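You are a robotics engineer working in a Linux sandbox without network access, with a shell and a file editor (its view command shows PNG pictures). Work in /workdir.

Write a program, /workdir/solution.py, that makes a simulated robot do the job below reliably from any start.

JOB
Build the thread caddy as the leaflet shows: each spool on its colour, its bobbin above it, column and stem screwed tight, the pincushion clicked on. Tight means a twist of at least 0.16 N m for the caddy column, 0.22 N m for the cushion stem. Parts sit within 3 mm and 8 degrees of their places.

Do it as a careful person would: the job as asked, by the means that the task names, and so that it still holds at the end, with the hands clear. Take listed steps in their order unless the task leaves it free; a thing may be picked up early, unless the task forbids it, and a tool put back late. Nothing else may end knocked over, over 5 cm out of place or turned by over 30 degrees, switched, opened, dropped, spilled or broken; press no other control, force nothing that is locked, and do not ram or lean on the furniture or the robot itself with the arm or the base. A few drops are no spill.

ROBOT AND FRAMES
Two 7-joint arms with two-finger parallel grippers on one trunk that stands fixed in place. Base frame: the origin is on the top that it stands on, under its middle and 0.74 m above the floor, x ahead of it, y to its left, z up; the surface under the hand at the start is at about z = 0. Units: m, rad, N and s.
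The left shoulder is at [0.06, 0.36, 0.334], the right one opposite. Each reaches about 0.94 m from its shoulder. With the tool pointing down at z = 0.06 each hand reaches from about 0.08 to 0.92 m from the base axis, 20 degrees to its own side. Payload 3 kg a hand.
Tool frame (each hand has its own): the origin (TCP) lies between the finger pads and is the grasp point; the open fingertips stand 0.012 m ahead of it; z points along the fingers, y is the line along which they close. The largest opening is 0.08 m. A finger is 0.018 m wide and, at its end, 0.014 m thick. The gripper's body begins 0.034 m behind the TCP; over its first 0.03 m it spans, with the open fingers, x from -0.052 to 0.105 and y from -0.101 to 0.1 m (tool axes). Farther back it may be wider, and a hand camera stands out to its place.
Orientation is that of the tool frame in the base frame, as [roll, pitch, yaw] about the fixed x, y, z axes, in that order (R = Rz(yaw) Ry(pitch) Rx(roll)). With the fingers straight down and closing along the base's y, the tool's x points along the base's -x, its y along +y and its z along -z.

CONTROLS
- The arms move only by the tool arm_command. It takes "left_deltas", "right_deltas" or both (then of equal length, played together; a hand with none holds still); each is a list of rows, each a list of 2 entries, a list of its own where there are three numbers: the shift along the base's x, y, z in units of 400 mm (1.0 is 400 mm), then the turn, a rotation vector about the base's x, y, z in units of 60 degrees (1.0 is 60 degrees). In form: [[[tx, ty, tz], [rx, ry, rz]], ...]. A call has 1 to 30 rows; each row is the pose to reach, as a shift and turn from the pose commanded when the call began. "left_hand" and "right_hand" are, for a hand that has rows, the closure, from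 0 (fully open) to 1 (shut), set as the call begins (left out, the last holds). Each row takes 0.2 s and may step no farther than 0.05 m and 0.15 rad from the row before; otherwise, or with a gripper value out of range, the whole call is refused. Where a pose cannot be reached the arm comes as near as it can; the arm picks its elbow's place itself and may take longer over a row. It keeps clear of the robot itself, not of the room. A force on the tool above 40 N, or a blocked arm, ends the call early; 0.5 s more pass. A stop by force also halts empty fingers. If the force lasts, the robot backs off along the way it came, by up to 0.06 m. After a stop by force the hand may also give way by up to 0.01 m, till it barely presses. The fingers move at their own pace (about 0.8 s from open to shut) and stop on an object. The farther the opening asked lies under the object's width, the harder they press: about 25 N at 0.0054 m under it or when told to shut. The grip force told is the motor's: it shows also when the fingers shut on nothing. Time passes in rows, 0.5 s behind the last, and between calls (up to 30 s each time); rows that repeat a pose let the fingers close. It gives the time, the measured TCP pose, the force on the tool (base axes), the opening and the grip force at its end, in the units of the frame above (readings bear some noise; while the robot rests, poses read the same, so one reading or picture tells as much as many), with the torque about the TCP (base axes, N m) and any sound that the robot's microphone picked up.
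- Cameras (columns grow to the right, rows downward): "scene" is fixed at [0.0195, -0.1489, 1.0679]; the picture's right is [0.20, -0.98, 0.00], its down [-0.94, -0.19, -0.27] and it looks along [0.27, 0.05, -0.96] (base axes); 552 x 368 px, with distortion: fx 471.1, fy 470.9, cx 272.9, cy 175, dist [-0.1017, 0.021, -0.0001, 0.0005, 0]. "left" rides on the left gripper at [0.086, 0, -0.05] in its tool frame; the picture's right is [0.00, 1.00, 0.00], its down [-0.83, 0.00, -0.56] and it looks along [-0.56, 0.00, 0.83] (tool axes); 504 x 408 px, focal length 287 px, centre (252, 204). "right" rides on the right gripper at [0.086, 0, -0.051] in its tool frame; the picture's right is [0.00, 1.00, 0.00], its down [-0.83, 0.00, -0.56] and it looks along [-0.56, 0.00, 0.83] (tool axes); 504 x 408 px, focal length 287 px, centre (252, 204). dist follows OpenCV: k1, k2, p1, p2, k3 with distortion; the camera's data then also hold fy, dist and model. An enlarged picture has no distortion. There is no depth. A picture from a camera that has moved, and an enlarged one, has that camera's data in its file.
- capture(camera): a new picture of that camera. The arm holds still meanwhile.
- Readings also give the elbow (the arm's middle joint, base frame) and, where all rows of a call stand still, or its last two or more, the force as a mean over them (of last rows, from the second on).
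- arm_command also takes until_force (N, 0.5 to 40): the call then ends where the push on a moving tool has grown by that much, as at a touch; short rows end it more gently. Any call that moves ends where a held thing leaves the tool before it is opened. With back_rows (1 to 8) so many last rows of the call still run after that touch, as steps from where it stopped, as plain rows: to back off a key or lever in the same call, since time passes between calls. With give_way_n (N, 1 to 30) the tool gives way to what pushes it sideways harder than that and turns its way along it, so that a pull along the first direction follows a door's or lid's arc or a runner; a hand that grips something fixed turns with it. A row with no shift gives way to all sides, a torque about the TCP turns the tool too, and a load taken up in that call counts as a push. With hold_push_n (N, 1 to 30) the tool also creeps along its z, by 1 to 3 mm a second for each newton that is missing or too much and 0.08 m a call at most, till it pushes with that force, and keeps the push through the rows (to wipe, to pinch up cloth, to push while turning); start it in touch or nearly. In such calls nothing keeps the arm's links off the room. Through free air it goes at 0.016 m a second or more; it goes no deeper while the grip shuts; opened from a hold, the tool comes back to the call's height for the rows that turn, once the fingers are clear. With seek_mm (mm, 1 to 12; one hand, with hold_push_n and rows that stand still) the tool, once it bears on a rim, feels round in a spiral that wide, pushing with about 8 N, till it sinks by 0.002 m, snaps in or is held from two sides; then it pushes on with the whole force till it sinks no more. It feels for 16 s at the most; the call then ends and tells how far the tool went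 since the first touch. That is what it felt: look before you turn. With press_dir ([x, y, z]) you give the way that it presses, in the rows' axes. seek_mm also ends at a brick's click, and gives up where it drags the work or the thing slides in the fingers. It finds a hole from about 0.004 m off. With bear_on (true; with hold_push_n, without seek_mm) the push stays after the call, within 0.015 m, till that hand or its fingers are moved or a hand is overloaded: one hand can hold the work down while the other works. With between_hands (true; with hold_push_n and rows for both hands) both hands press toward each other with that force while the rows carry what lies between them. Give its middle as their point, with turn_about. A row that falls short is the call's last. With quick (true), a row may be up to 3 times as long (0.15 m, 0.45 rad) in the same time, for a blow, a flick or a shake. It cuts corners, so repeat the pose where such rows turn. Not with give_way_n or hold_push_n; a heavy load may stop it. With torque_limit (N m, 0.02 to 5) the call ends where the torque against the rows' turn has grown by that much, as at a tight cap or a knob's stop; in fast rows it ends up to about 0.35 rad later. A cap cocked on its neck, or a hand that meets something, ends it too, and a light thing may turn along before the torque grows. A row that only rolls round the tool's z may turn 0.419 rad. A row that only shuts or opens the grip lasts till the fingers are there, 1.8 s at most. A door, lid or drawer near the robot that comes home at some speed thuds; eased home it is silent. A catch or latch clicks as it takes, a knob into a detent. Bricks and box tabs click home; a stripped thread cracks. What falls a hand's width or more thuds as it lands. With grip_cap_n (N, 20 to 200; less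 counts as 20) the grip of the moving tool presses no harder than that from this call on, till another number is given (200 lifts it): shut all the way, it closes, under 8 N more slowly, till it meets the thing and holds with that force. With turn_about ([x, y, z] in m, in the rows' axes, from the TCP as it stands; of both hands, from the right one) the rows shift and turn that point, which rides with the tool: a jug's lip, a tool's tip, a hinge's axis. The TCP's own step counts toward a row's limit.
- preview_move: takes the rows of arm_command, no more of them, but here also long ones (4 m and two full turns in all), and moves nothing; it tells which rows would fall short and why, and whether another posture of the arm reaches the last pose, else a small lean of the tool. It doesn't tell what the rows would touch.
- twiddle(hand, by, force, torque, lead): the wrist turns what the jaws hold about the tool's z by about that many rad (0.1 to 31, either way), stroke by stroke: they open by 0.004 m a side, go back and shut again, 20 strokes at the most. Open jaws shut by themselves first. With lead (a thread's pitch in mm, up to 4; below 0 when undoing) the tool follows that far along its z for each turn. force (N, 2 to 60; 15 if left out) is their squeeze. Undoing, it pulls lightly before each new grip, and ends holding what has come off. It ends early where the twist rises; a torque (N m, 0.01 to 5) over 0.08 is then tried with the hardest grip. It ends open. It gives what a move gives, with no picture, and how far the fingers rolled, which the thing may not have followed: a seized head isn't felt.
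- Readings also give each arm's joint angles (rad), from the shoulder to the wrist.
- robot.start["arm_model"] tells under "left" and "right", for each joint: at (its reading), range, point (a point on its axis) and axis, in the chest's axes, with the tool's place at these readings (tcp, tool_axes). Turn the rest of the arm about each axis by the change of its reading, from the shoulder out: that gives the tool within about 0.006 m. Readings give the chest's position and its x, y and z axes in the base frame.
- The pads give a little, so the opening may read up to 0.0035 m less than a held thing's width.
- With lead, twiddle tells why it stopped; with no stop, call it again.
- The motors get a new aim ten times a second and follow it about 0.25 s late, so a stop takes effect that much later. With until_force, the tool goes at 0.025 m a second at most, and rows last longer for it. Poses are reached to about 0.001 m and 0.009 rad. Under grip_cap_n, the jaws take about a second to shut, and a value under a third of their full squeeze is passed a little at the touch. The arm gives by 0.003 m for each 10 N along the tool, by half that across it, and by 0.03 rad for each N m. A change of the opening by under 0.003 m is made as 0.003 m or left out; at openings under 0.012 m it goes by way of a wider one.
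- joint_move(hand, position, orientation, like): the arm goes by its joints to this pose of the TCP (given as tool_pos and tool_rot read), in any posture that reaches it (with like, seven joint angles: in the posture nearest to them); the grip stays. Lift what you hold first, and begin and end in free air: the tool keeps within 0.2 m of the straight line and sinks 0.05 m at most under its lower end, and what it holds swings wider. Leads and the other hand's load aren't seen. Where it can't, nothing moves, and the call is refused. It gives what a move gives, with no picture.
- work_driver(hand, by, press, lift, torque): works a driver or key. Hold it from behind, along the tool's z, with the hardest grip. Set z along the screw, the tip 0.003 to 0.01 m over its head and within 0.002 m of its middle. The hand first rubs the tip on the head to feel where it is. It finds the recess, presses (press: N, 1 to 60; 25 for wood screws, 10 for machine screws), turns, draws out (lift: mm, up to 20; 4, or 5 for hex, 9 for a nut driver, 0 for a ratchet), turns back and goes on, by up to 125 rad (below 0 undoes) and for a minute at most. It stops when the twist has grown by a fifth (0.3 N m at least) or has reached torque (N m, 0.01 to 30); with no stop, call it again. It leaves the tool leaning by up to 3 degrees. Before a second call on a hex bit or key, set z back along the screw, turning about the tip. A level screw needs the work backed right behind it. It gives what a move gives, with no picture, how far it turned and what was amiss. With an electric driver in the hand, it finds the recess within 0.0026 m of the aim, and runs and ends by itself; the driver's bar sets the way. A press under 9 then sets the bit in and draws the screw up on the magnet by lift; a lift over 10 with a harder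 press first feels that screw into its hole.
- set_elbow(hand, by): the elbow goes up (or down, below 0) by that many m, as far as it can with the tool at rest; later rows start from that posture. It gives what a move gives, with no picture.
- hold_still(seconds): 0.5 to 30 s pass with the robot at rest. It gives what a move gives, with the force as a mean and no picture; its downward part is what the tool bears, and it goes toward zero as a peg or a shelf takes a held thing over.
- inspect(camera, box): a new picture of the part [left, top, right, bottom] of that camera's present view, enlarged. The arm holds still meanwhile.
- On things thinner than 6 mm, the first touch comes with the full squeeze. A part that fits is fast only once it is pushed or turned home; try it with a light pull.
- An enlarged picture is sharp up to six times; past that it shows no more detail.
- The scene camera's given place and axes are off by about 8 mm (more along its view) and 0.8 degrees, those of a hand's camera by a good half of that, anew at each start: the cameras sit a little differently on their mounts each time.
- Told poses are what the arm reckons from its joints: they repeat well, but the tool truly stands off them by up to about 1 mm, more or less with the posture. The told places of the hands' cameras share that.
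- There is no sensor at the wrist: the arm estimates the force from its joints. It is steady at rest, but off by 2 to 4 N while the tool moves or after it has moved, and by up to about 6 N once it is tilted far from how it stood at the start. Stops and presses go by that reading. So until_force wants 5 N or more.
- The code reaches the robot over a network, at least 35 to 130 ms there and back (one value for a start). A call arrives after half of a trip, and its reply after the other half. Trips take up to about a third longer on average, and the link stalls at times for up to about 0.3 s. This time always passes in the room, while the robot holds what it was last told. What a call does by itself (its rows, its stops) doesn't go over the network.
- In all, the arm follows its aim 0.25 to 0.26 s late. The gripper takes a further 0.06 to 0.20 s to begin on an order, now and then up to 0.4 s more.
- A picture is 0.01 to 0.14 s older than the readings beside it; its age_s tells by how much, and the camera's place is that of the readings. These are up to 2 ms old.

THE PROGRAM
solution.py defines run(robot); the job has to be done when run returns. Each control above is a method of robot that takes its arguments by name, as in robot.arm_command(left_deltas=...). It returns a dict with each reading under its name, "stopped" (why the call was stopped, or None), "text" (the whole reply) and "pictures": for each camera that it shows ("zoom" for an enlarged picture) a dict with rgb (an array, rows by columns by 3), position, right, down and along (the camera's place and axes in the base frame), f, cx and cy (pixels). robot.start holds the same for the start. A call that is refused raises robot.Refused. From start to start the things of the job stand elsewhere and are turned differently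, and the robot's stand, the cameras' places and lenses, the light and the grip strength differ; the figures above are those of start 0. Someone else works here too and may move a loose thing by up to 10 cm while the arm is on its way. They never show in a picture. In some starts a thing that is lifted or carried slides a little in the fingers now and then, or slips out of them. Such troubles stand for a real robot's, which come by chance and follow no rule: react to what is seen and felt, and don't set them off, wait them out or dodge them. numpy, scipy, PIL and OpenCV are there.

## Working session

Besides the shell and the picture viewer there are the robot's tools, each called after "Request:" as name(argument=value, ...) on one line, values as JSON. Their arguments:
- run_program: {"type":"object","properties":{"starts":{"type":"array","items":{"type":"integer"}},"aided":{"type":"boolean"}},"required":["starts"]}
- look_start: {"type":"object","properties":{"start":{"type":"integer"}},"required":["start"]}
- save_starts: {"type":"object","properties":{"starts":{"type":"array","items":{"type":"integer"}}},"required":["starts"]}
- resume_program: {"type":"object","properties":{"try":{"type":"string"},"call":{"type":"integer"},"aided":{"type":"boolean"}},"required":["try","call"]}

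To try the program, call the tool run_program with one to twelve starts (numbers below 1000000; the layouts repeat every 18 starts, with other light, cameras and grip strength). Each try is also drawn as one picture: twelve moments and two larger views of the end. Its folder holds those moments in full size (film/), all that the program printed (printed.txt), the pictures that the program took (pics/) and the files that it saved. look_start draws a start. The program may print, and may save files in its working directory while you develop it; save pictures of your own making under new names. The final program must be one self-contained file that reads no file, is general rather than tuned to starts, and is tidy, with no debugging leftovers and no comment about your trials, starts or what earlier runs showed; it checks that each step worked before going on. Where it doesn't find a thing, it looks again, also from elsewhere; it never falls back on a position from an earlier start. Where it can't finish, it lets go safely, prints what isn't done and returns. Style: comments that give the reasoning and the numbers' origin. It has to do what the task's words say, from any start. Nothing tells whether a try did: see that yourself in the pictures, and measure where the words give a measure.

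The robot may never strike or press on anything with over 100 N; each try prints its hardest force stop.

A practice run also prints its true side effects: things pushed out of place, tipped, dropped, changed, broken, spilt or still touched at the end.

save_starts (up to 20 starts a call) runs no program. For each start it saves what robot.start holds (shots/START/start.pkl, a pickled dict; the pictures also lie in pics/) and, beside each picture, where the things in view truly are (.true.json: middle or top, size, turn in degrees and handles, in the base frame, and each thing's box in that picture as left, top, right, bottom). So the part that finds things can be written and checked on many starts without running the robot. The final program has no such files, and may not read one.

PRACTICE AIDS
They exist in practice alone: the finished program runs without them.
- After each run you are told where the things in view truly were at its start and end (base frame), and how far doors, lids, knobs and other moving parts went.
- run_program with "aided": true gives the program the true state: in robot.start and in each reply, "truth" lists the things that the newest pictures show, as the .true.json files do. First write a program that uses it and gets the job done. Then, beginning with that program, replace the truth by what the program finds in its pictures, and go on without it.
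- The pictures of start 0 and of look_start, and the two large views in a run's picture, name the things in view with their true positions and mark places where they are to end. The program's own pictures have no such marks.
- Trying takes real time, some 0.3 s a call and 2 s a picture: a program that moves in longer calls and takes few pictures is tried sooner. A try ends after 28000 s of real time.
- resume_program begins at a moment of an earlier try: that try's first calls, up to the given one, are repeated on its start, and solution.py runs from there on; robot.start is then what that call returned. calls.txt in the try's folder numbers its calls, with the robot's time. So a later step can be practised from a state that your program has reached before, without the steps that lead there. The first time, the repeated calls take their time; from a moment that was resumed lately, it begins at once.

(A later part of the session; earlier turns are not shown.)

```bash
cd /workdir; cat src/00_head.py src/10_shapes.py src/50_scene.py
```

```text
"""Builds the thread caddy in the leaflet's order: column, five spools, their
bobbins, tier, stem, three spools, their bobbins, pincushion.

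All parts are turned shapes, so one tool measures them all: the edges of a
part's model are fitted to an enlarged picture of a hand camera. A held part and
the pin that it goes on are measured by the same camera from the same place, so
the errors of the camera's mount and of the arm's reckoning cancel.
"""
import copy
import itertools
from contextlib import contextmanager, suppress
from dataclasses import dataclass, replace

import cv2
import numpy as np
from scipy.optimize import least_squares, linear_sum_assignment
from scipy.spatial.distance import cdist
from scipy.spatial.transform import Rotation

MM = 0.001
X, Y, Z = np.eye(3)
CORNERS = np.array(list(itertools.product((0, 1), repeat=3)))
HANDS = ("left", "right")


class Setback(Exception):
    """A step did not work out; the table is looked over and the step planned anew."""


class Detour(Setback):
    """A setback that disturbed nothing, so that planning anew is enough."""


# ---------------------------------------------------------------- geometry

def spin(axis, angle):
    """Rotation matrix about a unit axis; one for each angle if given many."""
    k = np.array([[0, -axis[2], axis[1]], [axis[2], 0, -axis[0]], [-axis[1], axis[0], 0]])
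    a = np.asarray(angle, float)[..., None, None]
    return np.eye(3) + np.sin(a) * k + (1 - np.cos(a)) * (k @ k)


def turn(vector):
    return Rotation.from_rotvec(vector).as_matrix()


def rotvec(matrix):
    return Rotation.from_matrix(matrix).as_rotvec()


def apply(matrix, vector):
    return (matrix @ np.asarray(vector)[..., None])[..., 0]


def flip(matrix):
    return np.swapaxes(matrix, -1, -2)


def dot(a, b):
    return np.einsum("...i,...i->...", a, b)


def norm(v):
    return np.sqrt(dot(v, v))


def unit(v):
    return v / np.maximum(norm(v), 1e-12)[..., None]


def wrap(angle):
    return (angle + np.pi) % (2 * np.pi) - np.pi


def bearing(v):
    return np.arctan2(v[1], v[0])


def toward(angle):
    return np.array([np.cos(angle), np.sin(angle), 0.0])


def at_height(point, z):
    return np.array([point[0], point[1], z])


def shortest_turn(a, b):
    """The least rotation that takes unit vector a to unit vector b."""
    axis = np.cross(a, b)
    if norm(axis) < 1e-9:
        axis = np.cross(a, X if abs(a[0]) < 0.9 else Y)
    return spin(unit(axis), np.arccos(np.clip(a @ b, -1, 1)))


class Pose:
    """A place p and axes R (columns); a * b is b as seen from a's parent frame."""

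    def __init__(self, p, R=None):
        self.p = np.array(p, float)
        self.R = np.eye(3) if R is None else np.array(R, float)

    def __mul__(self, other):
        return Pose(self.p + self.R @ other.p, self.R @ other.R)

    def __call__(self, points):
        return np.asarray(points) @ self.R.T + self.p

    def inverse(self):
        return Pose(-self.R.T @ self.p, self.R.T)

    def local(self, points):
        return (np.asarray(points) - self.p) @ self.R

    def shifted(self, by):
        return Pose(self.p + by, self.R)

    def nudged(self, six):
        """Shifted and turned about its own origin, in the parent's axes."""
        return Pose(self.p + six[:3], turn(six[3:]) @ self.R)

    def way_to(self, other):
        """The shift and turn that nudge it into the other pose."""
        return np.r_[other.p - self.p, rotvec(other.R @ self.R.T)]

    @property
    def axis(self):
        return self.R[:, 2]

    @property
    def lean(self):
        return np.arccos(np.clip(self.R[2, 2], -1, 1))

    @property
    def lies(self):
        return abs(self.R[2, 2]) < 0.9


def hand_axes(heading, pitch=0.0):
    """Fingers down, the hand camera facing the heading; a positive pitch tips
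    the fingers that way too, which lowers the camera."""
    return spin(Z, heading) @ spin(Y, np.pi - pitch)


# ---------------------------------------------------------------- the parts

class Solid:
    """A turned piece. The profile is (radius, height) in mm from the bottom up;
    rings are its sharp edges and colour borders; `at` is its axis in the part."""

    def __init__(self, profile, rings=(), at=(0, 0, 0)):
        self.r, self.h = np.array(profile, float).T * MM
        self.at = np.array(at, float)
        # Other corners of the profile show only where they form the outline.
        closed = np.array([(0, profile[0][1]), *profile, (0, profile[-1][1])], float)
        faces = np.diff(closed, axis=0)[:, ::-1] * [1, -1]
        self.circles = [(np.array(ring) * MM, None) for ring in rings] + [
            (np.array(corner) * MM, faces[i:i + 2]) for i, corner in enumerate(profile) if i and corner not in rings]

    def moved(self, to):
        twin = copy.copy(self)
        twin.at = to
        return twin

    def edges(self, eye, step):
        """Points and tangents of its rings and of its outline as seen from eye."""
        eye = eye - self.at
        points, tangents = [], []
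        for (r, h), faces in self.circles:
            a = np.linspace(0, 2 * np.pi, max(12, int(2 * np.pi * r / step)), endpoint=False)
            if faces is not None:
                facing = faces @ np.array([eye[0] * np.cos(a) + eye[1] * np.sin(a) - r, eye[2] - h + 0 * a])
                a = a[facing[0] * facing[1] < 0]
            points.append(np.c_[r * np.cos(a), r * np.sin(a), h + 0 * a])
            tangents.append(np.c_[-np.sin(a), np.cos(a), 0 * a])
        for r0, h0, r1, h1 in zip(self.r, self.h, self.r[1:], self.h[1:]):
            if h1 - h0 < 2 * MM:
                continue
            # A cone's outline lies where its normal is square to the line of sight.
            cosine = (r0 + (r1 - r0) / (h1 - h0) * (eye[2] - h0)) / max(norm(eye[:2]), 1e-6)
            if abs(cosine) < 1:
                n = max(1, int(np.hypot(h1 - h0, r1 - r0) / step))
                for a in bearing(eye) + np.arccos(cosine) * np.array([-1, 1]):
                    line = (r1 - r0) * toward(a) + (h1 - h0) * Z
                    points.append(r0 * toward(a) + h0 * Z + np.outer((np.arange(n) + 0.5) / n, line))
                    tangents.append(np.tile(unit(line), (n, 1)))
        return np.vstack(points) + self.at, np.vstack(tangents)

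    def hides(self, points, eye, grow):
        """Which points it covers from eye. A line of sight can enter it only
        next to a profile height or where it passes closest to the axis."""
        points = points - self.at
        ray = eye - self.at - points
        rise = np.where(np.abs(ray[:, 2:]) < 1e-6, 1e-6, ray[:, 2:])
        levels = np.r_[self.h - 0.2 * MM, self.h + 0.2 * MM]
        closest = -dot(points[:, :2], ray[:, :2]) / np.maximum(dot(ray[:, :2], ray[:, :2]), 1e-12)
        t = np.clip(np.c_[(levels - points[:, 2:]) / rise, closest], 0.002, 1)
        q = points[:, None] + t[..., None] * ray[:, None]
        inside = norm(q[..., :2]) < np.interp(q[..., 2], self.h, self.r) + grow
        return np.any(inside & (q[..., 2] > self.h[0] + 0.1 * MM) & (q[..., 2] < self.h[-1] - 0.1 * MM), 1)

    def skin(self, step):
        """Points all over its surface."""
        r, h = np.r_[0, self.r, 0], np.r_[self.h[0], self.h, self.h[-1]]
        profile = np.vstack([np.linspace(a, b, int(norm(b - a) / step) + 1, endpoint=False)
                             for a, b in zip(np.c_[r, h], np.c_[r, h][1:])])
        return np.vstack([circle(r, h, int(2 * np.pi * r / step) + 1) for r, h in profile]) + self.at


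class Rim:
    """A tray's rim, 270 by 250 mm, 12 mm high and 4 mm wide."""
    half, h = np.array([0.135, 0.125]), np.array([0.0, 0.012])
    r = half

    def sides(self, step, inset, end):
        points, tangents = [], []
        for axis, sign in itertools.product((0, 1), (-1, 1)):
            along = np.arange(end - self.half[1 - axis], self.half[1 - axis] - end, step)
            points.append(np.outer(along, np.eye(3)[1 - axis]) + sign * (self.half[axis] - inset) * np.eye(3)[axis])
            tangents.append(np.tile(np.eye(3)[1 - axis], (len(along), 1)))
        return np.vstack(points) + self.h[1] * Z, np.vstack(tangents)

    def edges(self, eye, step):
        return self.sides(step, 0, 0.015)

    def hides(self, points, eye, grow):
        return np.zeros(len(points), bool)

    def skin(self, step):
        """3 mm lower than it is, for the fingertips may rest on it to take a bobbin out of a corner."""
        return np.vstack([self.sides(step, inset, 0)[0] for inset in (0, 4 * MM)]) - 3 * MM * Z


def circle(radius, height, n=16):
    a = np.linspace(0, 2 * np.pi, n, endpoint=False)
    return np.c_[radius * np.cos(a), radius * np.sin(a), np.full(n, height)]


def peg(at):
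    return Solid([(2.5, 0), (2.5, 66), (1.3, 68)], [(12.5, 0)], at)


def peg_circle(colours, radius, z):
    """The pegs go round anticlockwise in this order, the first at the part's -x."""
    return {c: radius * toward(np.pi + 2 * np.pi * i / len(colours)) + z * Z for i, c in enumerate(colours)}


# Sizes were measured by triangulation with calibrated hand cameras. The order
# of the colours is the leaflet's, and so is blue above red.
BASE_TOP, COLUMN_TOP, TIER_TOP, HUB_TOP, CUSHION_SEAT = 0.022, 0.088, 0.010, 0.026, 0.0795
PEG_LENGTH, SPOOL_LENGTH = 0.068, 0.050
LOWER = peg_circle(("red", "orange", "yellow", "green", "teal"), 0.053, BASE_TOP)
UPPER = peg_circle(("blue", "purple", "pink"), 0.045, TIER_TOP)

SHAPES = {
    "spool": [Solid([(14.5, 0), (14.5, 3), (12.5, 5), (14, 6), (14, 44), (12.5, 45), (14.5, 47), (14.5, 50)],
                    [(3, 0), (14.5, 0), (14.5, 3), (14, 6), (14, 44), (14.5, 47), (14.5, 50), (3, 50)])],
    "bobbin": [Solid([(10.25, 0), (10.25, 1), (9.7, 1), (9.7, 10.7), (10.25, 10.7), (10.25, 11.7)],
                     [(3, 0), (10.25, 0), (10.25, 1), (10.25, 10.7), (10.25, 11.7), (3, 11.7)])],
    "column": [Solid([(15.5, 0), (15.5, 9), (11.7, 16), (13.4, 30), (13.4, 52), (11.7, 74), (15.2, 80),
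                      (15.2, 88), (3.9, 88), (3.9, 120), (2.6, 122)],
                     [(15.5, 0), (15.2, 80), (15.2, 88), (3.9, 88), (2.6, 122)])],
    "stem": [Solid([(14, 0), (14, 9), (10.5, 15), (12.3, 26), (12.3, 55), (10.7, 63), (24, 72), (24, 78),
                    (6, 78), (6, 84), (4.2, 86)], [(14, 0), (24, 72), (24, 78), (6, 78), (4.2, 86)])],
    "cushion": [Solid([(23, 0), (23, 9), (24.7, 16), (23.6, 23), (18.5, 30), (11.5, 33), (1, 34)],
                      [(23, 0), (23, 9)])],
    "tier": [Solid([(64, 0), (64, 8), (62, 10), (14, 10), (14, 26)], [(64, 0), (64, 8), (14, 26), (4.25, 26)]),
             *map(peg, UPPER.values())],
    "base": [Solid([(78, 0), (78, 12), (74, 15), (74, 20), (72, 22), (4, 22), (4, 30), (2.8, 31)],
                   [(78, 12), (74, 15), (72, 22), (2.8, 31)]), *map(peg, LOWER.values())],
    "tray": [Rim()],
}
# The height (mm) of the outline by which each is known from above.
FACES = {"spool": 50, "bobbin": 11.7, "column": 88, "stem": 78, "cushion": 16, "tier": 9, "base": 21, "tray": 12}
# Red, green and blue as the hand cameras see each colour, the strongest scaled to 1.
TINTS = {"red": (1, .40, .38), "orange": (1, .60, .34), "yellow": (1, .83, .35), "green": (.70, 1, .58),
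         "teal": (.52, 1, .94), "blue": (.55, .67, 1), "purple": (.88, .60, 1), "pink": (1, .66, .70)}


class Part:
    """A thing on the table. It belongs at `seat` on its anchor, over a pin that
    stands `pin` high above that seat."""

    def __init__(self, kind, colour=None, anchor=None, seat=None, pin=None):
        self.kind, self.colour, self.anchor, self.seat, self.pin = kind, colour, anchor, seat, pin
        self.name = f"{colour} {kind}" if colour else kind
        self.solids = SHAPES[kind]
        self.radius, self.length = self.solids[0].r.max(), self.solids[0].h[-1]
        self.face, self.middle = FACES[kind] * MM, self.length / 2 * Z
        self.skin = np.vstack([s.skin(5 * MM) for s in self.solids])
        self.pose = None  # middle of its underside, z along its axis; None while lost or held
        self.fitted = False

    @property
    def home(self):
        return self.anchor.pose * Pose(self.seat)

    @property
    def on_pin(self):
        return self.pose is not None and self.anchor.fitted and self.apart(self.pose, self.home) < 7 * MM

    @property
    def keyed(self):
        """Whether a turn about its own axis shows: it has pegs."""
        return len(self.solids) > 1

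    def rests_on(self, piece):
        return self is piece or (self.anchor is not None and self.anchor.rests_on(piece))

    def apart(self, a, b):
        """How far apart two of its poses are."""
        points = self.skin if self.keyed else np.outer((0, self.length), Z)
        return norm(a(points) - b(points)).max()

    def at(self, pose):
        twin = copy.copy(self)
        twin.pose = pose
        return twin

    def hides(self, points, eye, pose, grow):
        points, eye = pose.local(points), pose.local(eye)
        return np.any([s.hides(points, eye, grow) for s in self.solids], 0)

    def covers(self, point):
        """Whether the point lies over or under it."""
        ends = self.pose(np.outer(np.linspace(0, self.length, 9), Z))
        return norm((ends - point)[:, :2]).min() < self.radius

    def edges(self, pose, eye, step):
        """Its visible edge points and their tangents, in its own axes."""
        points, tangents = map(np.vstack, zip(*[s.edges(pose.local(eye), step) for s in self.solids]))
        seen = ~self.hides(pose(points), eye, pose, -0.15 * MM)
        return points[seen], tangents[seen]


def finger_boxes(gap):
    """The two fingers as boxes (low and high corner) in tool axes: pad, then the wider shank."""
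    boxes = []
    for y0, y1, z0, z1, x in ((0, 0.015, -0.008, 0.012, 0.009), (0.008, 0.027, -0.04, -0.007, 0.011)):
        for side in (-1, 1):
            low, high = sorted((side * (gap / 2 + y0), side * (gap / 2 + y1)))
            boxes.append(((-x, low, z0), (x, high, z1)))
    return np.array(boxes)


# ---------------------------------------------------------------- what stands on the table

TRAY_FLOOR = 0.004
LARGE_FIRST = ("tier", "stem", "column", "cushion", "spool", "bobbin")  # a large part's detail can pass for a small one
FOUND = 0.5  # support; a part that is there has 0.6 to 0.9, a chance likeness up to 0.4
# The robot's own fixed parts: its post with foot, cross bar and head, and the arms' pedestals.
POST = np.vstack([as_balls(Solid([(60, 0), (60, 70)]).skin(0.01)),
                  as_balls(np.linspace((-0.1, 0, 0.1), (0.06, 0, 0.1), 9), 0.04),
                  as_balls(np.linspace((-0.01, 0, 0.12), (-0.14, 0, 0.65), 19), 0.045),
                  as_balls(np.linspace((-0.2, 0, 0.75), (-0.05, 0, 0.85), 3), 0.13)])
PEDESTAL = np.vstack([as_balls(Solid([(78, 0), (78, 140), (62, 165), (62, 330)], at=(0.004, 0.006, 0)).skin(0.01)),
                      as_balls(np.array(list(itertools.product(np.linspace(-0.15, 0.01, 17), (-0.087, 0.087),
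                                                               (0.008, 0.02)))), 0.008),
                      as_balls(np.linspace((-0.1, 0, 0.03), (-0.03, 0, 0.05), 5), 0.07)])
# Room that the hands leave free, in a tray's axes: behind the left one for the leaflet
# (A3, leaning back at 60 degrees), beside the right one for the heap of cloth.
LEAFLET_ROOM = np.array([(0.15 + 0.5 * s + max(0, s - 0.3), y, 0.87 * min(s, 0.3))
                         for s in np.arange(0, 0.4, 0.012) for y in np.arange(-0.26, 0.35, 0.015)])
CLOTH_ROOM = Solid([(125, 0), (115, 30), (65, 115)], at=(0.105, -0.28, 0)).skin(0.012)
# In the axes of the base as it is laid out: the table's corners, and beyond its
# far edge the room of a counter with machines that are up to 0.35 m high.
TABLE = np.array([(-0.45, -0.68), (0.46, 0.58)])
COUNTER_ROOM = np.array(list(itertools.product((0.6, 0.75, 0.9), np.arange(-1.0, 0.7, 0.08), (0.05, 0.22))))


class Scene:
    def __init__(self, start):
        self.base = Part("base")
        self.base.fitted = True
        column = Part("column", None, self.base, BASE_TOP * Z, 0.009)
        self.tier = Part("tier", None, column, COLUMN_TOP * Z, 0.034)
        stem = Part("stem", None, self.tier, HUB_TOP * Z, 0.008)
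        cushion = Part("cushion", None, stem, CUSHION_SEAT * Z, 0.0065)

        def threads(anchor, pegs):
            return [Part(kind, colour, anchor, pegs[colour] + z * Z, PEG_LENGTH - z)
                    for kind, z in (("spool", 0), ("bobbin", SPOOL_LENGTH)) for colour in reversed(pegs)]

        self.parts = [column, *threads(self.base, LOWER), self.tier, stem, *threads(self.tier, UPPER), cushion]
        self.trays, self.fixed = [], POST
        self.pedestals = np.vstack([PEDESTAL + np.r_[Chain(start, hand).shoulder[:2], 0, 0] for hand in HANDS])
        self.table = None  # the base's pose in the first survey, from which the table is reckoned

    def things(self, but=None):
        return [p for p in (self.base, *self.parts) if p.pose is not None and p is not but]

    def near(self, point, but=None):
        """The things that could cover this point from a camera."""
        return [p for p in self.things(but) if norm((p.pose.p - point)[:2]) < 0.15 + p.radius]

    def balls(self, but=None):
        return np.vstack([self.fixed, *(as_balls(p.pose(p.skin)) for p in self.things(but) + self.trays)])

    def floor(self, point):
        inside = any(np.all(np.abs(t.pose.local(point)[:2]) < Rim.half) for t in self.trays)
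        return TRAY_FLOOR if inside else 0.0

    def in_the_open(self, point):
        """Whether the point is on the table, with nothing fixed around or above it."""
        at, fixed = self.table.local(point)[:2], np.vstack([self.fixed, self.pedestals])
        covered = norm((fixed[:, :3] - point)[:, :2]) < fixed[:, 3] + 8 * MM
        return np.all(at > TABLE[0]) and np.all(at < TABLE[1]) and not covered.any()

    @property
    def top_disc(self):
        return self.tier if self.tier.fitted else self.base

    @property
    def safe_level(self):
        """Hands travel above every loose part, since someone may have moved one."""
        if not self.table:
            return 0.29  # the leaflet is the tallest thing
        return max((p.skin[:, 2].max() for p in self.parts if not p.fitted), default=0.05)

    def assembly(self, piece):
        """A piece of the caddy with all that is fitted on it, as one part."""
        whole = piece.at(piece.pose)
        whole.solids = [solid.moved(piece.pose.local(p.pose(solid.at)))
                        for p in self.things() if p.fitted and p.rests_on(piece) for solid in p.solids]
        return whole

    def move_caddy(self, piece, pose):
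        """Takes a new measure of one piece of the caddy. All of it shifts along; what rests on the piece turns too."""
        old = piece.pose
        turned = spin(Z, bearing(pose.R[:, 0]) - bearing(old.R[:, 0]))
        for part in self.things():
            if part.fitted:
                R = turned if part.rests_on(piece) else np.eye(3)
                part.pose = Pose(pose.p + R @ (part.pose.p - old.p), R @ part.pose.R)

    def find_caddy(self, views):
        """Finds the caddy by its top disc, in the one view that shows it best: until the cameras are
        calibrated, views don't agree. If spools hide the dots, it is taken to have turned the least."""
        disc = self.top_disc
        disc.pose = disc.pose or Pose(0 * Z)
        pegs, whole = UPPER if disc is self.tier else LOWER, self.assembly(disc)
        turns = np.arange(-1, 1, 0.08) * np.pi / len(pegs)
        rests = upright(bearing(disc.pose.R[:, 0]) + turns, disc.pose.p[2])
        found = [(score * view.shows(pose(disc.skin)).mean(), pose, view)
                 for view in views for score, pose in find([view], whole, rests[::2], [])]
        _, pose, view = max(found, key=lambda f: f[0], default=(0, disc.pose, views[0]))
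        pose = max((Pose(pose.p, rest.R) for rest in rests), key=lambda p: agreement(view, whole, p))
        score, pose = confirm([view], whole, pose, [])
        if score < FOUND:
            raise Setback(f"the {disc.name} is not to be seen")
        if not any(p.fitted and p.colour and p.anchor is disc for p in self.parts):
            pose = by_dots(views, pose, pegs)
        self.move_caddy(disc, Pose(at_height(pose.p, disc.pose.p[2]), pose.R))

    def check(self, views):
        """Measures the caddy and the loose parts again, and forgets the places of those that are gone."""
        disc = self.top_disc
        score, pose = confirm(views, self.assembly(disc), disc.pose, [p for p in self.things() if not p.fitted])
        if score > FOUND:
            self.move_caddy(disc, Pose(at_height(pose.p, disc.pose.p[2]), pose.R))
        else:
            self.find_caddy(views)
        for part in self.things():
            if not (part.fitted or part.on_pin):
                score, pose = confirm(views, part, part.pose, self.things(part))
                part.pose = Pose(at_height(pose.p, part.pose.p[2]), pose.R) if score > FOUND else None

    def find_parts(self, views):
        """Finds the parts as they are laid out, standing."""
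        for kind in LARGE_FIRST:
            wanted = [p for p in self.parts if p.kind == kind]
            found = find(views, wanted[0], standing(wanted[0]), self.things(), len(wanted), self.in_the_open)
            # The cushion's plain round outline needs more support: a few other things have one like it.
            least = 0.75 if kind == "cushion" else FOUND
            self.assign(views, wanted, [pose for score, pose in found if score > least])

    def hunches(self, views, wanted):
        """Poses, standing or fallen, in which these parts of one kind may be; the likeliest first."""
        part = wanted[0]
        found = [f for rests in (standing(part), fallen(part)) if rests
                 for f in find(views, part, rests, self.things(), len(wanted) + 3, self.in_the_open)]
        return [resting(part, pose, self.floor(pose(part.middle)))
                for score, pose in sorted(found, key=lambda f: -f[0]) if score > 0.2]

    def assign(self, views, wanted, poses):
        """Tells which of these parts of one kind is in which pose, by their colours."""
        pairs = zip(poses, wanted)
        if poses and wanted[0].colour:
            twins = [wanted[0].at(pose) for pose in poses]
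            tints = [thread_tint(views, t, t.pose, [o for o in self.things() + twins if o is not t]) for t in twins]
            chosen = linear_sum_assignment(unlike(tints, [p.colour for p in wanted]))
            pairs = [(poses[i], wanted[j]) for i, j in zip(*chosen)]
        for pose, part in pairs:
            pose = resting(part, pose, self.floor(min(pose(part.skin), key=lambda point: point[2])))
            part.pose = by_dots(views, pose, UPPER) if part.keyed else pose

    def find_surroundings(self, views):
        """Finds the trays and fences off what stands around them. The leaflet's
        print can pass for a tray, but only the trays flank the base."""
        self.table = self.base.pose
        self.fixed = np.vstack([POST, as_balls(self.table(COUNTER_ROOM), 0.15)])
        tray, yaw = Part("tray"), bearing(self.base.pose.R[:, 0])
        found = find(views, tray, upright(yaw + np.radians(np.arange(-25, 26, 2.5)), 0), [self.base], 4)
        for side, room in ((1, LEAFLET_ROOM), (-1, CLOTH_ROOM)):
            for score, pose in found:
                ahead, beside, _ = self.base.pose.local(pose.p)
                if score > 0.6 and abs(ahead) < 0.2 and 0.15 < side * beside < 0.45:
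                    self.trays.append(tray.at(Pose(at_height(pose.p, 0), pose.R)))
                    self.fixed = np.vstack([self.fixed, as_balls(pose(room), 3 * MM)])
                    break
```

```bash
cd /workdir; cat src/70_plan.py; cat dev/r1.py dev/f7.py
```

```text
# ---------------------------------------------------------------- choosing grips

HEADINGS = np.radians(np.arange(0, 360, 10))
# Tilts of the fingers against the vertical. At the last ones the camera or the hand's back just clears the table.
TILTS = (0, -0.25, 0.25, -0.5, 0.5, -0.7, 0.7, -0.92, 0.92, -1.06, 1.06, 0.56, 0.6, -0.86, -0.96)
STEEPEST = 1.15  # tilted any farther, the hand's body would lie on the table
# Costs: 1 stands for 8 mm of room beside the hand. A transfer under EASY is taken
# as it is, or under RIGHTING if the hand has to tilt by a right angle to stand the part up.
# An approach over WORST is worth its risk only if there is no other, and then up to LAST_RESORT.
EASY, RIGHTING, WORST, LAST_RESORT = 4.0, 5.5, 6.0, 10.0
ROOMY = 0.07  # free space round a spot in which a leaning hand can work
LOOK_RISE = 0.025  # from this far over its pin a held spool no longer hides the pin's tip
# N m that the wrist has to feel: a quarter more than the task asks, for its estimate is rough.
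SCREWS = {"column": 0.20, "stem": 0.28}
FASTENED = (*SCREWS, "cushion")
# The TCP's height on a part, and its width there. The pads reach from 12 mm ahead of
# the TCP to 7 mm behind it. The tier is taken by a peg: the palm does not fit between them.
GRIPS = {"spool": (0.045, 0.029), "bobbin": (0.015, 0.0205), "column": (0.091, 0.031),
         "stem": (0.078, 0.048), "cushion": (0.017, 0.049), "tier": (0.071, 0.005)}


def opening(part):
    """Open jaws stand this far apart for it: 5 mm of play a side."""
    return GRIPS[part.kind][1] + 0.010


@dataclass
class Approach:
    """A way straight down to a tool pose, from a posture above it."""
    arm: Arm
    tool: Pose
    hold: Pose  # the part in tool axes
    above: np.ndarray
    cost: float
    drop: float = 0.0  # how far over its seat the part is let go


@dataclass
class Transfer:
    """One arm takes a part and puts it on a spot of the table, or else where it belongs."""
    part: Part
    take: Approach
    put: Approach
    spot: Pose = None

    @property
    def cost(self):
        return self.take.cost + self.put.cost


@contextmanager
def supposing(poses):
    """For planning: as if these parts stood at these poses, or (None) were gone."""
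    real = {part: part.pose for part in poses}
    for part, pose in poses.items():
        part.pose = pose
    try:
        yield
    finally:
        for part, pose in real.items():
            part.pose = pose


def tops(balls):
    """Only the highest of the balls that stand over each square millimetre."""
    balls = balls[np.argsort(-balls[:, 2])]
    return balls[np.unique(np.round(balls[:, :2] / MM) @ [1, 1e4], return_index=True)[1]]


def room_above(tool, boxes, balls):
    """The least clearance on the way straight down to a tool pose whose y is level. A ball
    that lies beyond a box in a level or downward direction does so all the way up."""
    down = np.arctan2(-tool.R[2, 0], -tool.R[2, 2])
    angles = np.clip(np.pi / 4 * (np.round(down / (np.pi / 4)) + np.arange(-3, 4)), down - np.pi / 2, down + np.pi / 2)
    directions = np.c_[np.sin(angles), np.cos(angles)]
    ends = dot(np.where(directions > 0, boxes[:, 1:, ::2], boxes[:, :1, ::2]), directions)
    centres = tool.local(balls[:, :3]).T
    beyond = ((directions @ centres[::2])[None] - ends[..., None]).max(1)
    beside = np.maximum(boxes[:, 0, 1:2] - centres[1], centres[1] - boxes[:, 1, 1:2])
    distance = np.sqrt((np.maximum(beyond, 0) ** 2 + np.maximum(beside, 0) ** 2).min(0)) - balls[:, 3]
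    return distance.min(initial=AMPLE)


def best_approach(arm, part, options, watched, watch_from, limit):
    """The cheapest of the options (tool pose, hold) to come down to with open jaws, or
    None. Costs are for little room, a tilted hand, a strained arm, likeness to a try that
    failed, and watched points that the camera can't see when it is watch_from higher."""
    scene, chain, boxes = arm.scene, arm.chain, hand_boxes(opening(part))
    if lowest(options[0][0], HAND_BOXES) < scene.floor(watched.mean(0)) + 3 * MM:
        return None
    space, others = Space(arm, but=part), scene.near(watched[0], part)
    near = space.things[norm((space.things[:, :3] - watched[0])[:, :2]) < 0.25]
    near = tops(near[near[:, 2] + near[:, 3] > lowest(options[0][0], boxes) - 2 * MM])
    rated = []
    for tool, hold in options:
        pitch = np.pi - tool.lean
        cost = 1.25 * pitch ** 2 + 0.25 * (pitch > 0.1) + arm.misgiving(tool)
        if cost < limit and (room := room_above(tool, boxes, near)) > 2 * MM:
            rated.append((cost + 0.008 / room, tool, hold))
    best = None
    for cost, tool, hold in sorted(rated, key=lambda r: r[0]):
        postures = chain.postures(tool) if cost < limit else np.zeros((0, 7))
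        postures = postures[np.argsort(chain.strain(postures))[:32:8]]
        postures = postures[cost + chain.strain(postures) < limit]
        if not len(postures) or clearance(tool, HAND_BOXES, space.robot) < HAND_KEEPS:
            continue
        eye = tool(CAMERA) + watch_from * Z
        cost += 2 * np.any([o.hides(watched, eye, o.pose, MM) for o in others] or [False], 0).mean()
        loaded = np.vstack([boxes, load_box(part, hold)])
        starts = (tool.shifted(rise * Z) for rise in np.arange(watch_from, 0.3, 0.01) if cost < limit)
        start = next((s for s in starts if clearance(s, loaded, near, scene.safe_level) > 0.018), None)
        for q in postures if start else ():
            room = space.room(q, HAND_BOXES)
            if np.all(room > (2 * MM, 0)) and (above := chain.follow(q, start)) is not None:
                robot = min(room[1], space.room(above, HAND_BOXES)[1])
                total = cost + max(chain.strain(q), chain.strain(above)) + 40 * (AMPLE - HAND_KEEPS - robot)
                if robot > 0 and total < limit and space.room(above, loaded)[0] > 2 * MM:
                    best, limit = Approach(arm, tool, hold, above, total), total
                    break
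    return best


def grips(part, tilt):
    """Sets of options (tool pose, hold) that close square to the part's axis, each with
    a cost. Within a set the part sits alike in the fingers."""
    def options(pose, attitudes, height, tips, back=0.0):
        """The TCP is at this height on the part, short of its axis by `back`; the fingertips keep off the floor."""
        tools = [Pose(pose(height * Z) - back * np.sign(pitch) * toward(heading), hand_axes(heading, pitch))
                 for heading, pitch in attitudes if abs(pitch) < STEEPEST]
        tools = [t.shifted(max(0, floor + tips - lowest(t, finger_boxes(0))) * Z) for t in tools]
        return [(tool, tool.inverse() * pose) for tool in tools]

    def sets(pose):
        headings, height = (bearing(pose.axis), bearing(-pose.axis)), GRIPS[part.kind][0]
        attitudes = [(heading, tilt) for heading in HEADINGS] if pose.lean < 0.1 else list(
            zip(headings, (tilt - pose.lean, tilt + pose.lean)))
        if pose.lies:
            # By its head it can be stood up; by its middle or foot it can at least be laid elsewhere.
            places = [min(height, part.length), part.length / 2] + [4 * MM] * (part.kind in SCREWS)
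            for heading, place, (cost, tips) in itertools.product(headings, places, ((0, 3), (0.8, 7.5), (2, 11.5))):
                if tips * MM < part.radius:
                    yield cost, options(pose, [(heading, tilt)], place, tips * MM)
        elif part.kind == "tier":
            for at, attitude in itertools.product(UPPER.values(), attitudes[::3]):
                on_peg = options(pose * Pose(at_height(at, 0)), [attitude], height, 0)
                yield 0, [(tool, tool.inverse() * pose) for tool, _ in on_peg]
        elif part.kind == "bobbin":
            # The pads' edge crosses its axis 3 mm over its underside, or at most 8 mm: the hand stays
            # higher to clear a rim or spools, or a tilted one stops short to keep off a pedestal.
            corner = 0.012 * abs(np.sin(tilt)) - 0.009 * np.cos(tilt)
            for cost, tips, short in ((0, 3, 0), (0.5, 3, 3), (0.8, 5.5, 0), (1.5, 3, 5), (1.8, 5.5, 2.5), (2, 7.5, 0)):
                if abs(tilt) > 0.4 or not short:
                    back = corner + short * MM / np.tan(max(abs(tilt), 0.4))
                    yield cost, options(pose, attitudes, 0, tips * MM, max(back, 0))
        else:
            yield 0, options(pose, attitudes, height, 3 * MM)

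    skin, poses = part.pose(part.skin), [part.pose]
    floor = skin[:, 2].min()
    if part.colour:  # spools and bobbins are alike at both ends
        poses.append(part.pose * Pose(part.length * Z, spin(X, np.pi)))
    return [(cost, found) for pose in poses for cost, found in sets(pose)
            if found and clearance(found[0][0], HAND_BOXES, as_balls(skin)) > MM]


def ways_to_take(arms, part, tilts=TILTS, limit=WORST):
    """The best approach of each arm for each way of holding the part, the cheapest first."""
    ways, watched = [], part.pose(circle(part.radius, part.face, 8))
    for arm, tilt in itertools.product(arms, tilts):
        for cost, options in grips(part, tilt):
            if way := best_approach(arm, part, options, watched, 0.05, limit - cost):
                ways.append(replace(way, cost=way.cost + cost))
    return sorted(ways, key=lambda way: way.cost)


def way_to_put(arm, part, hold, spot=None, limit=WORST):
    """The best approach that brings the part, held like this, home or else to a spot."""
    home, pin = (part.home, part.pin) if spot is None else (spot, 0.02)
    turns = [0] if part.keyed and spot is None else HEADINGS
    if home.lies:  # the turn about the part's axis that brings the hand on top
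        turns = [bearing(-home.R[2]) - bearing(hold.R[2])]
    # Where the palm would meet the stem's cap, a spool is let go short of its seat and slides
    # the rest. So is a bobbin, if the fingertips reach past it or the hand would meet the table.
    best, drops = None, (0, 0.009, 0.018) if part.kind == "spool" and spot is None else (0,)
    if part.kind == "bobbin" and not home.lies:
        least = np.clip(2 * MM - lowest(hold.inverse(), finger_boxes(0)), 0, 0.011)
        drops = (least, 0.02) if spot else (least,)
    for drop in drops:
        options = [(home * Pose(drop * Z, spin(Z, a)) * hold.inverse(), hold) for a in turns]
        tool, bottom = options[0][0], home(part.skin)[:, 2].min()
        if np.pi - tool.lean < STEEPEST and lowest(tool, finger_boxes(0)) > bottom + MM:
            watched = home(circle(4 * MM, pin, 6))
            if way := best_approach(arm, part, options, watched, pin + LOOK_RISE - drop, limit - 100 * drop):
                best = replace(way, cost=way.cost + 100 * drop, drop=drop)
                limit = best.cost
    return best


def in_line(hold):
    """Whether the wrist's roll would turn the held part about its own axis."""
    return hold.axis[2] < -np.cos(0.03) and norm(hold.p[:2]) < 1.8 * MM


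def best_transfer(part, takes, spot=None, limit=2 * WORST):
    best = None
    for take in takes:
        if put := take.cost < limit and way_to_put(take.arm, part, take.hold, spot, min(WORST, limit - take.cost)):
            best = Transfer(part, take, put, spot)
            limit = best.cost
    return best


def free_spots(arms, part, spare=0.025):
    """Places to set a part down, in a tray or on the open table ahead of the base
    and to its right, with this much room all round; those that both arms reach well first."""
    scene = arms[0].scene
    grid = np.array([(x, y, 0) for x in np.arange(-2, 3) * 0.045 for y in np.arange(-2, 3) * 0.045])
    areas = [tray.pose for tray in scene.trays] + [scene.base.pose * Pose((0.2, y, 0)) for y in (0, -0.225)]
    points = np.vstack([area(grid) for area in areas])
    balls = np.vstack([scene.balls(part), Space(arms[0]).robot])
    balls = balls[balls[:, 2] - balls[:, 3] < 0.25]

    def awkward(point):
        room = (norm((balls[:, :3] - point)[:, :2]) - balls[:, 3]).min() - part.radius
        reach = max(abs(norm((point - arm.chain.shoulder)[:2]) - 0.52) for arm in arms)
        return reach + 0.003 / room if room > spare else np.inf

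    return [Pose(at_height(p, scene.floor(p))) for p in sorted(points, key=awkward) if awkward(p) < np.inf]


def beds(arms, part):
    """Poses in which a part can be laid down in the open, with room for a leaning hand to stand it up."""
    rests = fallen(part)
    rests += [rest * Pose(part.length * Z, spin(X, np.pi)) for rest in rests if part.colour]
    return [resting(part, rest.shifted(spot.p), spot.p[2])
            for spot in free_spots(arms, part, ROOMY)[:3] for rest in rests[::4]]


def plan(arms, part):
    """The next transfer toward fitting the part. Mostly a nearly upright hand can take it straight to its place."""
    return (best_transfer(part, ways_to_take(arms, part, TILTS[:3]), limit=2.0)
            or hard_transfer(arms, part, WORST) or hard_transfer(arms, part, LAST_RESORT))


def hard_transfer(arms, part, limit):
    """To its place if any grip makes that easy, else by way of a better spot,
    else a neighbour that is in the way goes aside first."""
    takes = ways_to_take(arms, part, TILTS, limit)
    best = best_transfer(part, takes)
    cost = best.cost if best else np.inf
    if cost < (RIGHTING if part.pose.lies else EASY):
        return best
    first = righting(arms, part, takes) if part.pose.lies else relay(arms, part, takes, cost - 1)
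    return first or clearing(arms, part, takes[0].cost - 1.5 if takes else limit) or best


def relay(arms, part, takes, limit):
    """A transfer to a spot from which the part gets home, if both together cost less than the limit."""
    for spot in free_spots(arms, part)[:6]:
        if first := best_transfer(part, takes, spot, limit - 1):
            with supposing({part: spot}):
                if best_transfer(part, ways_to_take(arms, part, TILTS[:5]), limit=min(WORST, limit - first.cost)):
                    return first
    return None


def righting(arms, part, takes):
    """A transfer that stands a fallen part up, or else lays it where that can be done."""
    def stand_up(ways, limit):
        return next(filter(None, (best_transfer(part, ways, spot, limit) for spot in spots)), None)

    spots = (free_spots(arms, part, ROOMY) or free_spots(arms, part))[:3]
    if transfer := stand_up(takes, RIGHTING):
        return transfer
    for bed in beds(arms, part):
        if transfer := best_transfer(part, takes, bed):
            with supposing({part: bed}):
                if stand_up(ways_to_take(arms, part, TILTS[4:8]), RIGHTING - 0.5):
                    return transfer
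    return stand_up(takes, 2 * WORST)


def clearing(arms, part, limit):
    """A transfer that takes a loose neighbour out of the way of an approach cheaper than the limit."""
    loose = [p for p in arms[0].scene.near(part.pose.p, part) if not p.fitted]
    with supposing(dict.fromkeys(loose)):
        takes = ways_to_take(arms, part)
    if not takes or takes[0].cost >= limit:
        return None
    room = {p: room_above(takes[0].tool, hand_boxes(opening(part)), as_balls(p.pose(p.skin))) for p in loose}
    for neighbour in sorted((p for p in loose if room[p] < 0.008), key=room.get):
        ways = ways_to_take(arms, neighbour)
        for spot in [s for s in free_spots(arms, neighbour) if norm(s.p - part.pose.p) > 0.16][:4]:
            if transfer := best_transfer(neighbour, ways, spot):
                return transfer
    return None


def viewpoint(arm, points, distance, headings, others=()):
    """An easy posture in which the camera is aimed at the points from this far, past the others; or None."""
    space, options = Space(arm), []
    for heading, pitch in itertools.product(headings, (0, -0.25, 0.25, -0.5)):
        axes = hand_axes(heading, pitch)
        tool = Pose(points.mean(0) - axes @ (CAMERA + distance * CAMERA_AXIS), axes)
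        postures = arm.chain.postures(tool)
        if len(postures) and not any(o.hides(points, tool(CAMERA), o.pose, MM).any() for o in others):
            q = postures[arm.chain.strain(postures).argmin()]
            if tool.p[0] > arm.chain.shoulder[0] and space.room(q, arm.boxes(), arm.scene.safe_level).min() > 0.02:
                options.append((arm.chain.strain(q) + abs(pitch) + arm.misgiving(tool), q))
    cost, q = min(options, key=lambda o: o[0], default=(np.inf, None))
    return q if cost < 2 else None


from s12 import *
from show import load1
def restore(run,st,i):
    s=load1(run,st,i); sc,arms=world(st)
    N={p.name:p for p in (sc.base,*sc.parts)}
    for p in N.values():
        p.pose=None
        if p.name in s['scene']:
            x,R,f=s['scene'][p.name]; p.pose=Pose(x,Rotation.from_matrix(R).as_matrix()); p.fitted=f
    arms[0].readings.update(s['read']); a=arms[HANDS.index(s['cam'])]
    for b in arms: b.aim=b.tool
    if s['load']: a.load=N[s['load'][0]]; a.hold=Pose(*s['load'][1:])
    return sc,arms,a
if __name__=='__main__':
  for i,spot in ((184,Pose((.4146,.1809,0))),(55,None),(85,None)):
    sc,arms,a=restore(15,22,i)
    sp,way=destination(a,spot,a.load); print(i,desc(way),'q',a.q,'goal',way.above)
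    space=Space(a,a.other.q); print(' rooms',space.room(a.q,a.boxes(),sc.safe_level)*1000,space.room(way.above,a.boxes(),sc.safe_level)*1000)
    t=time.time()
    try: r=a.free_route(way.above); print(' route',len(r),np.array(r))
    except Setback as e: print(e)
    print(time.time()-t)
from r1 import *
sc,arms,a=restore(27,45,74)
part=[p for p in sc.parts if p.name=='yellow bobbin'][0]
for b in arms: b.shunned=[Pose((.18,-.35,.02),hand_axes(np.radians(h),p)) for h in (150,160,170,180,190,200,210) for p in (.5,.6,.55)]
for x in (.180,.1785,.177,.174,.172,.170):
    part.pose=Pose((x,-.3507,0)); t=time.time(); T=plan(arms,part)
    print(x,T and (T.part.name,desc(T.take),desc(T.put),T.take.hold.p*1000,T.spot and T.spot.p),'%.0fs'%(time.time()-t),flush=True)
```

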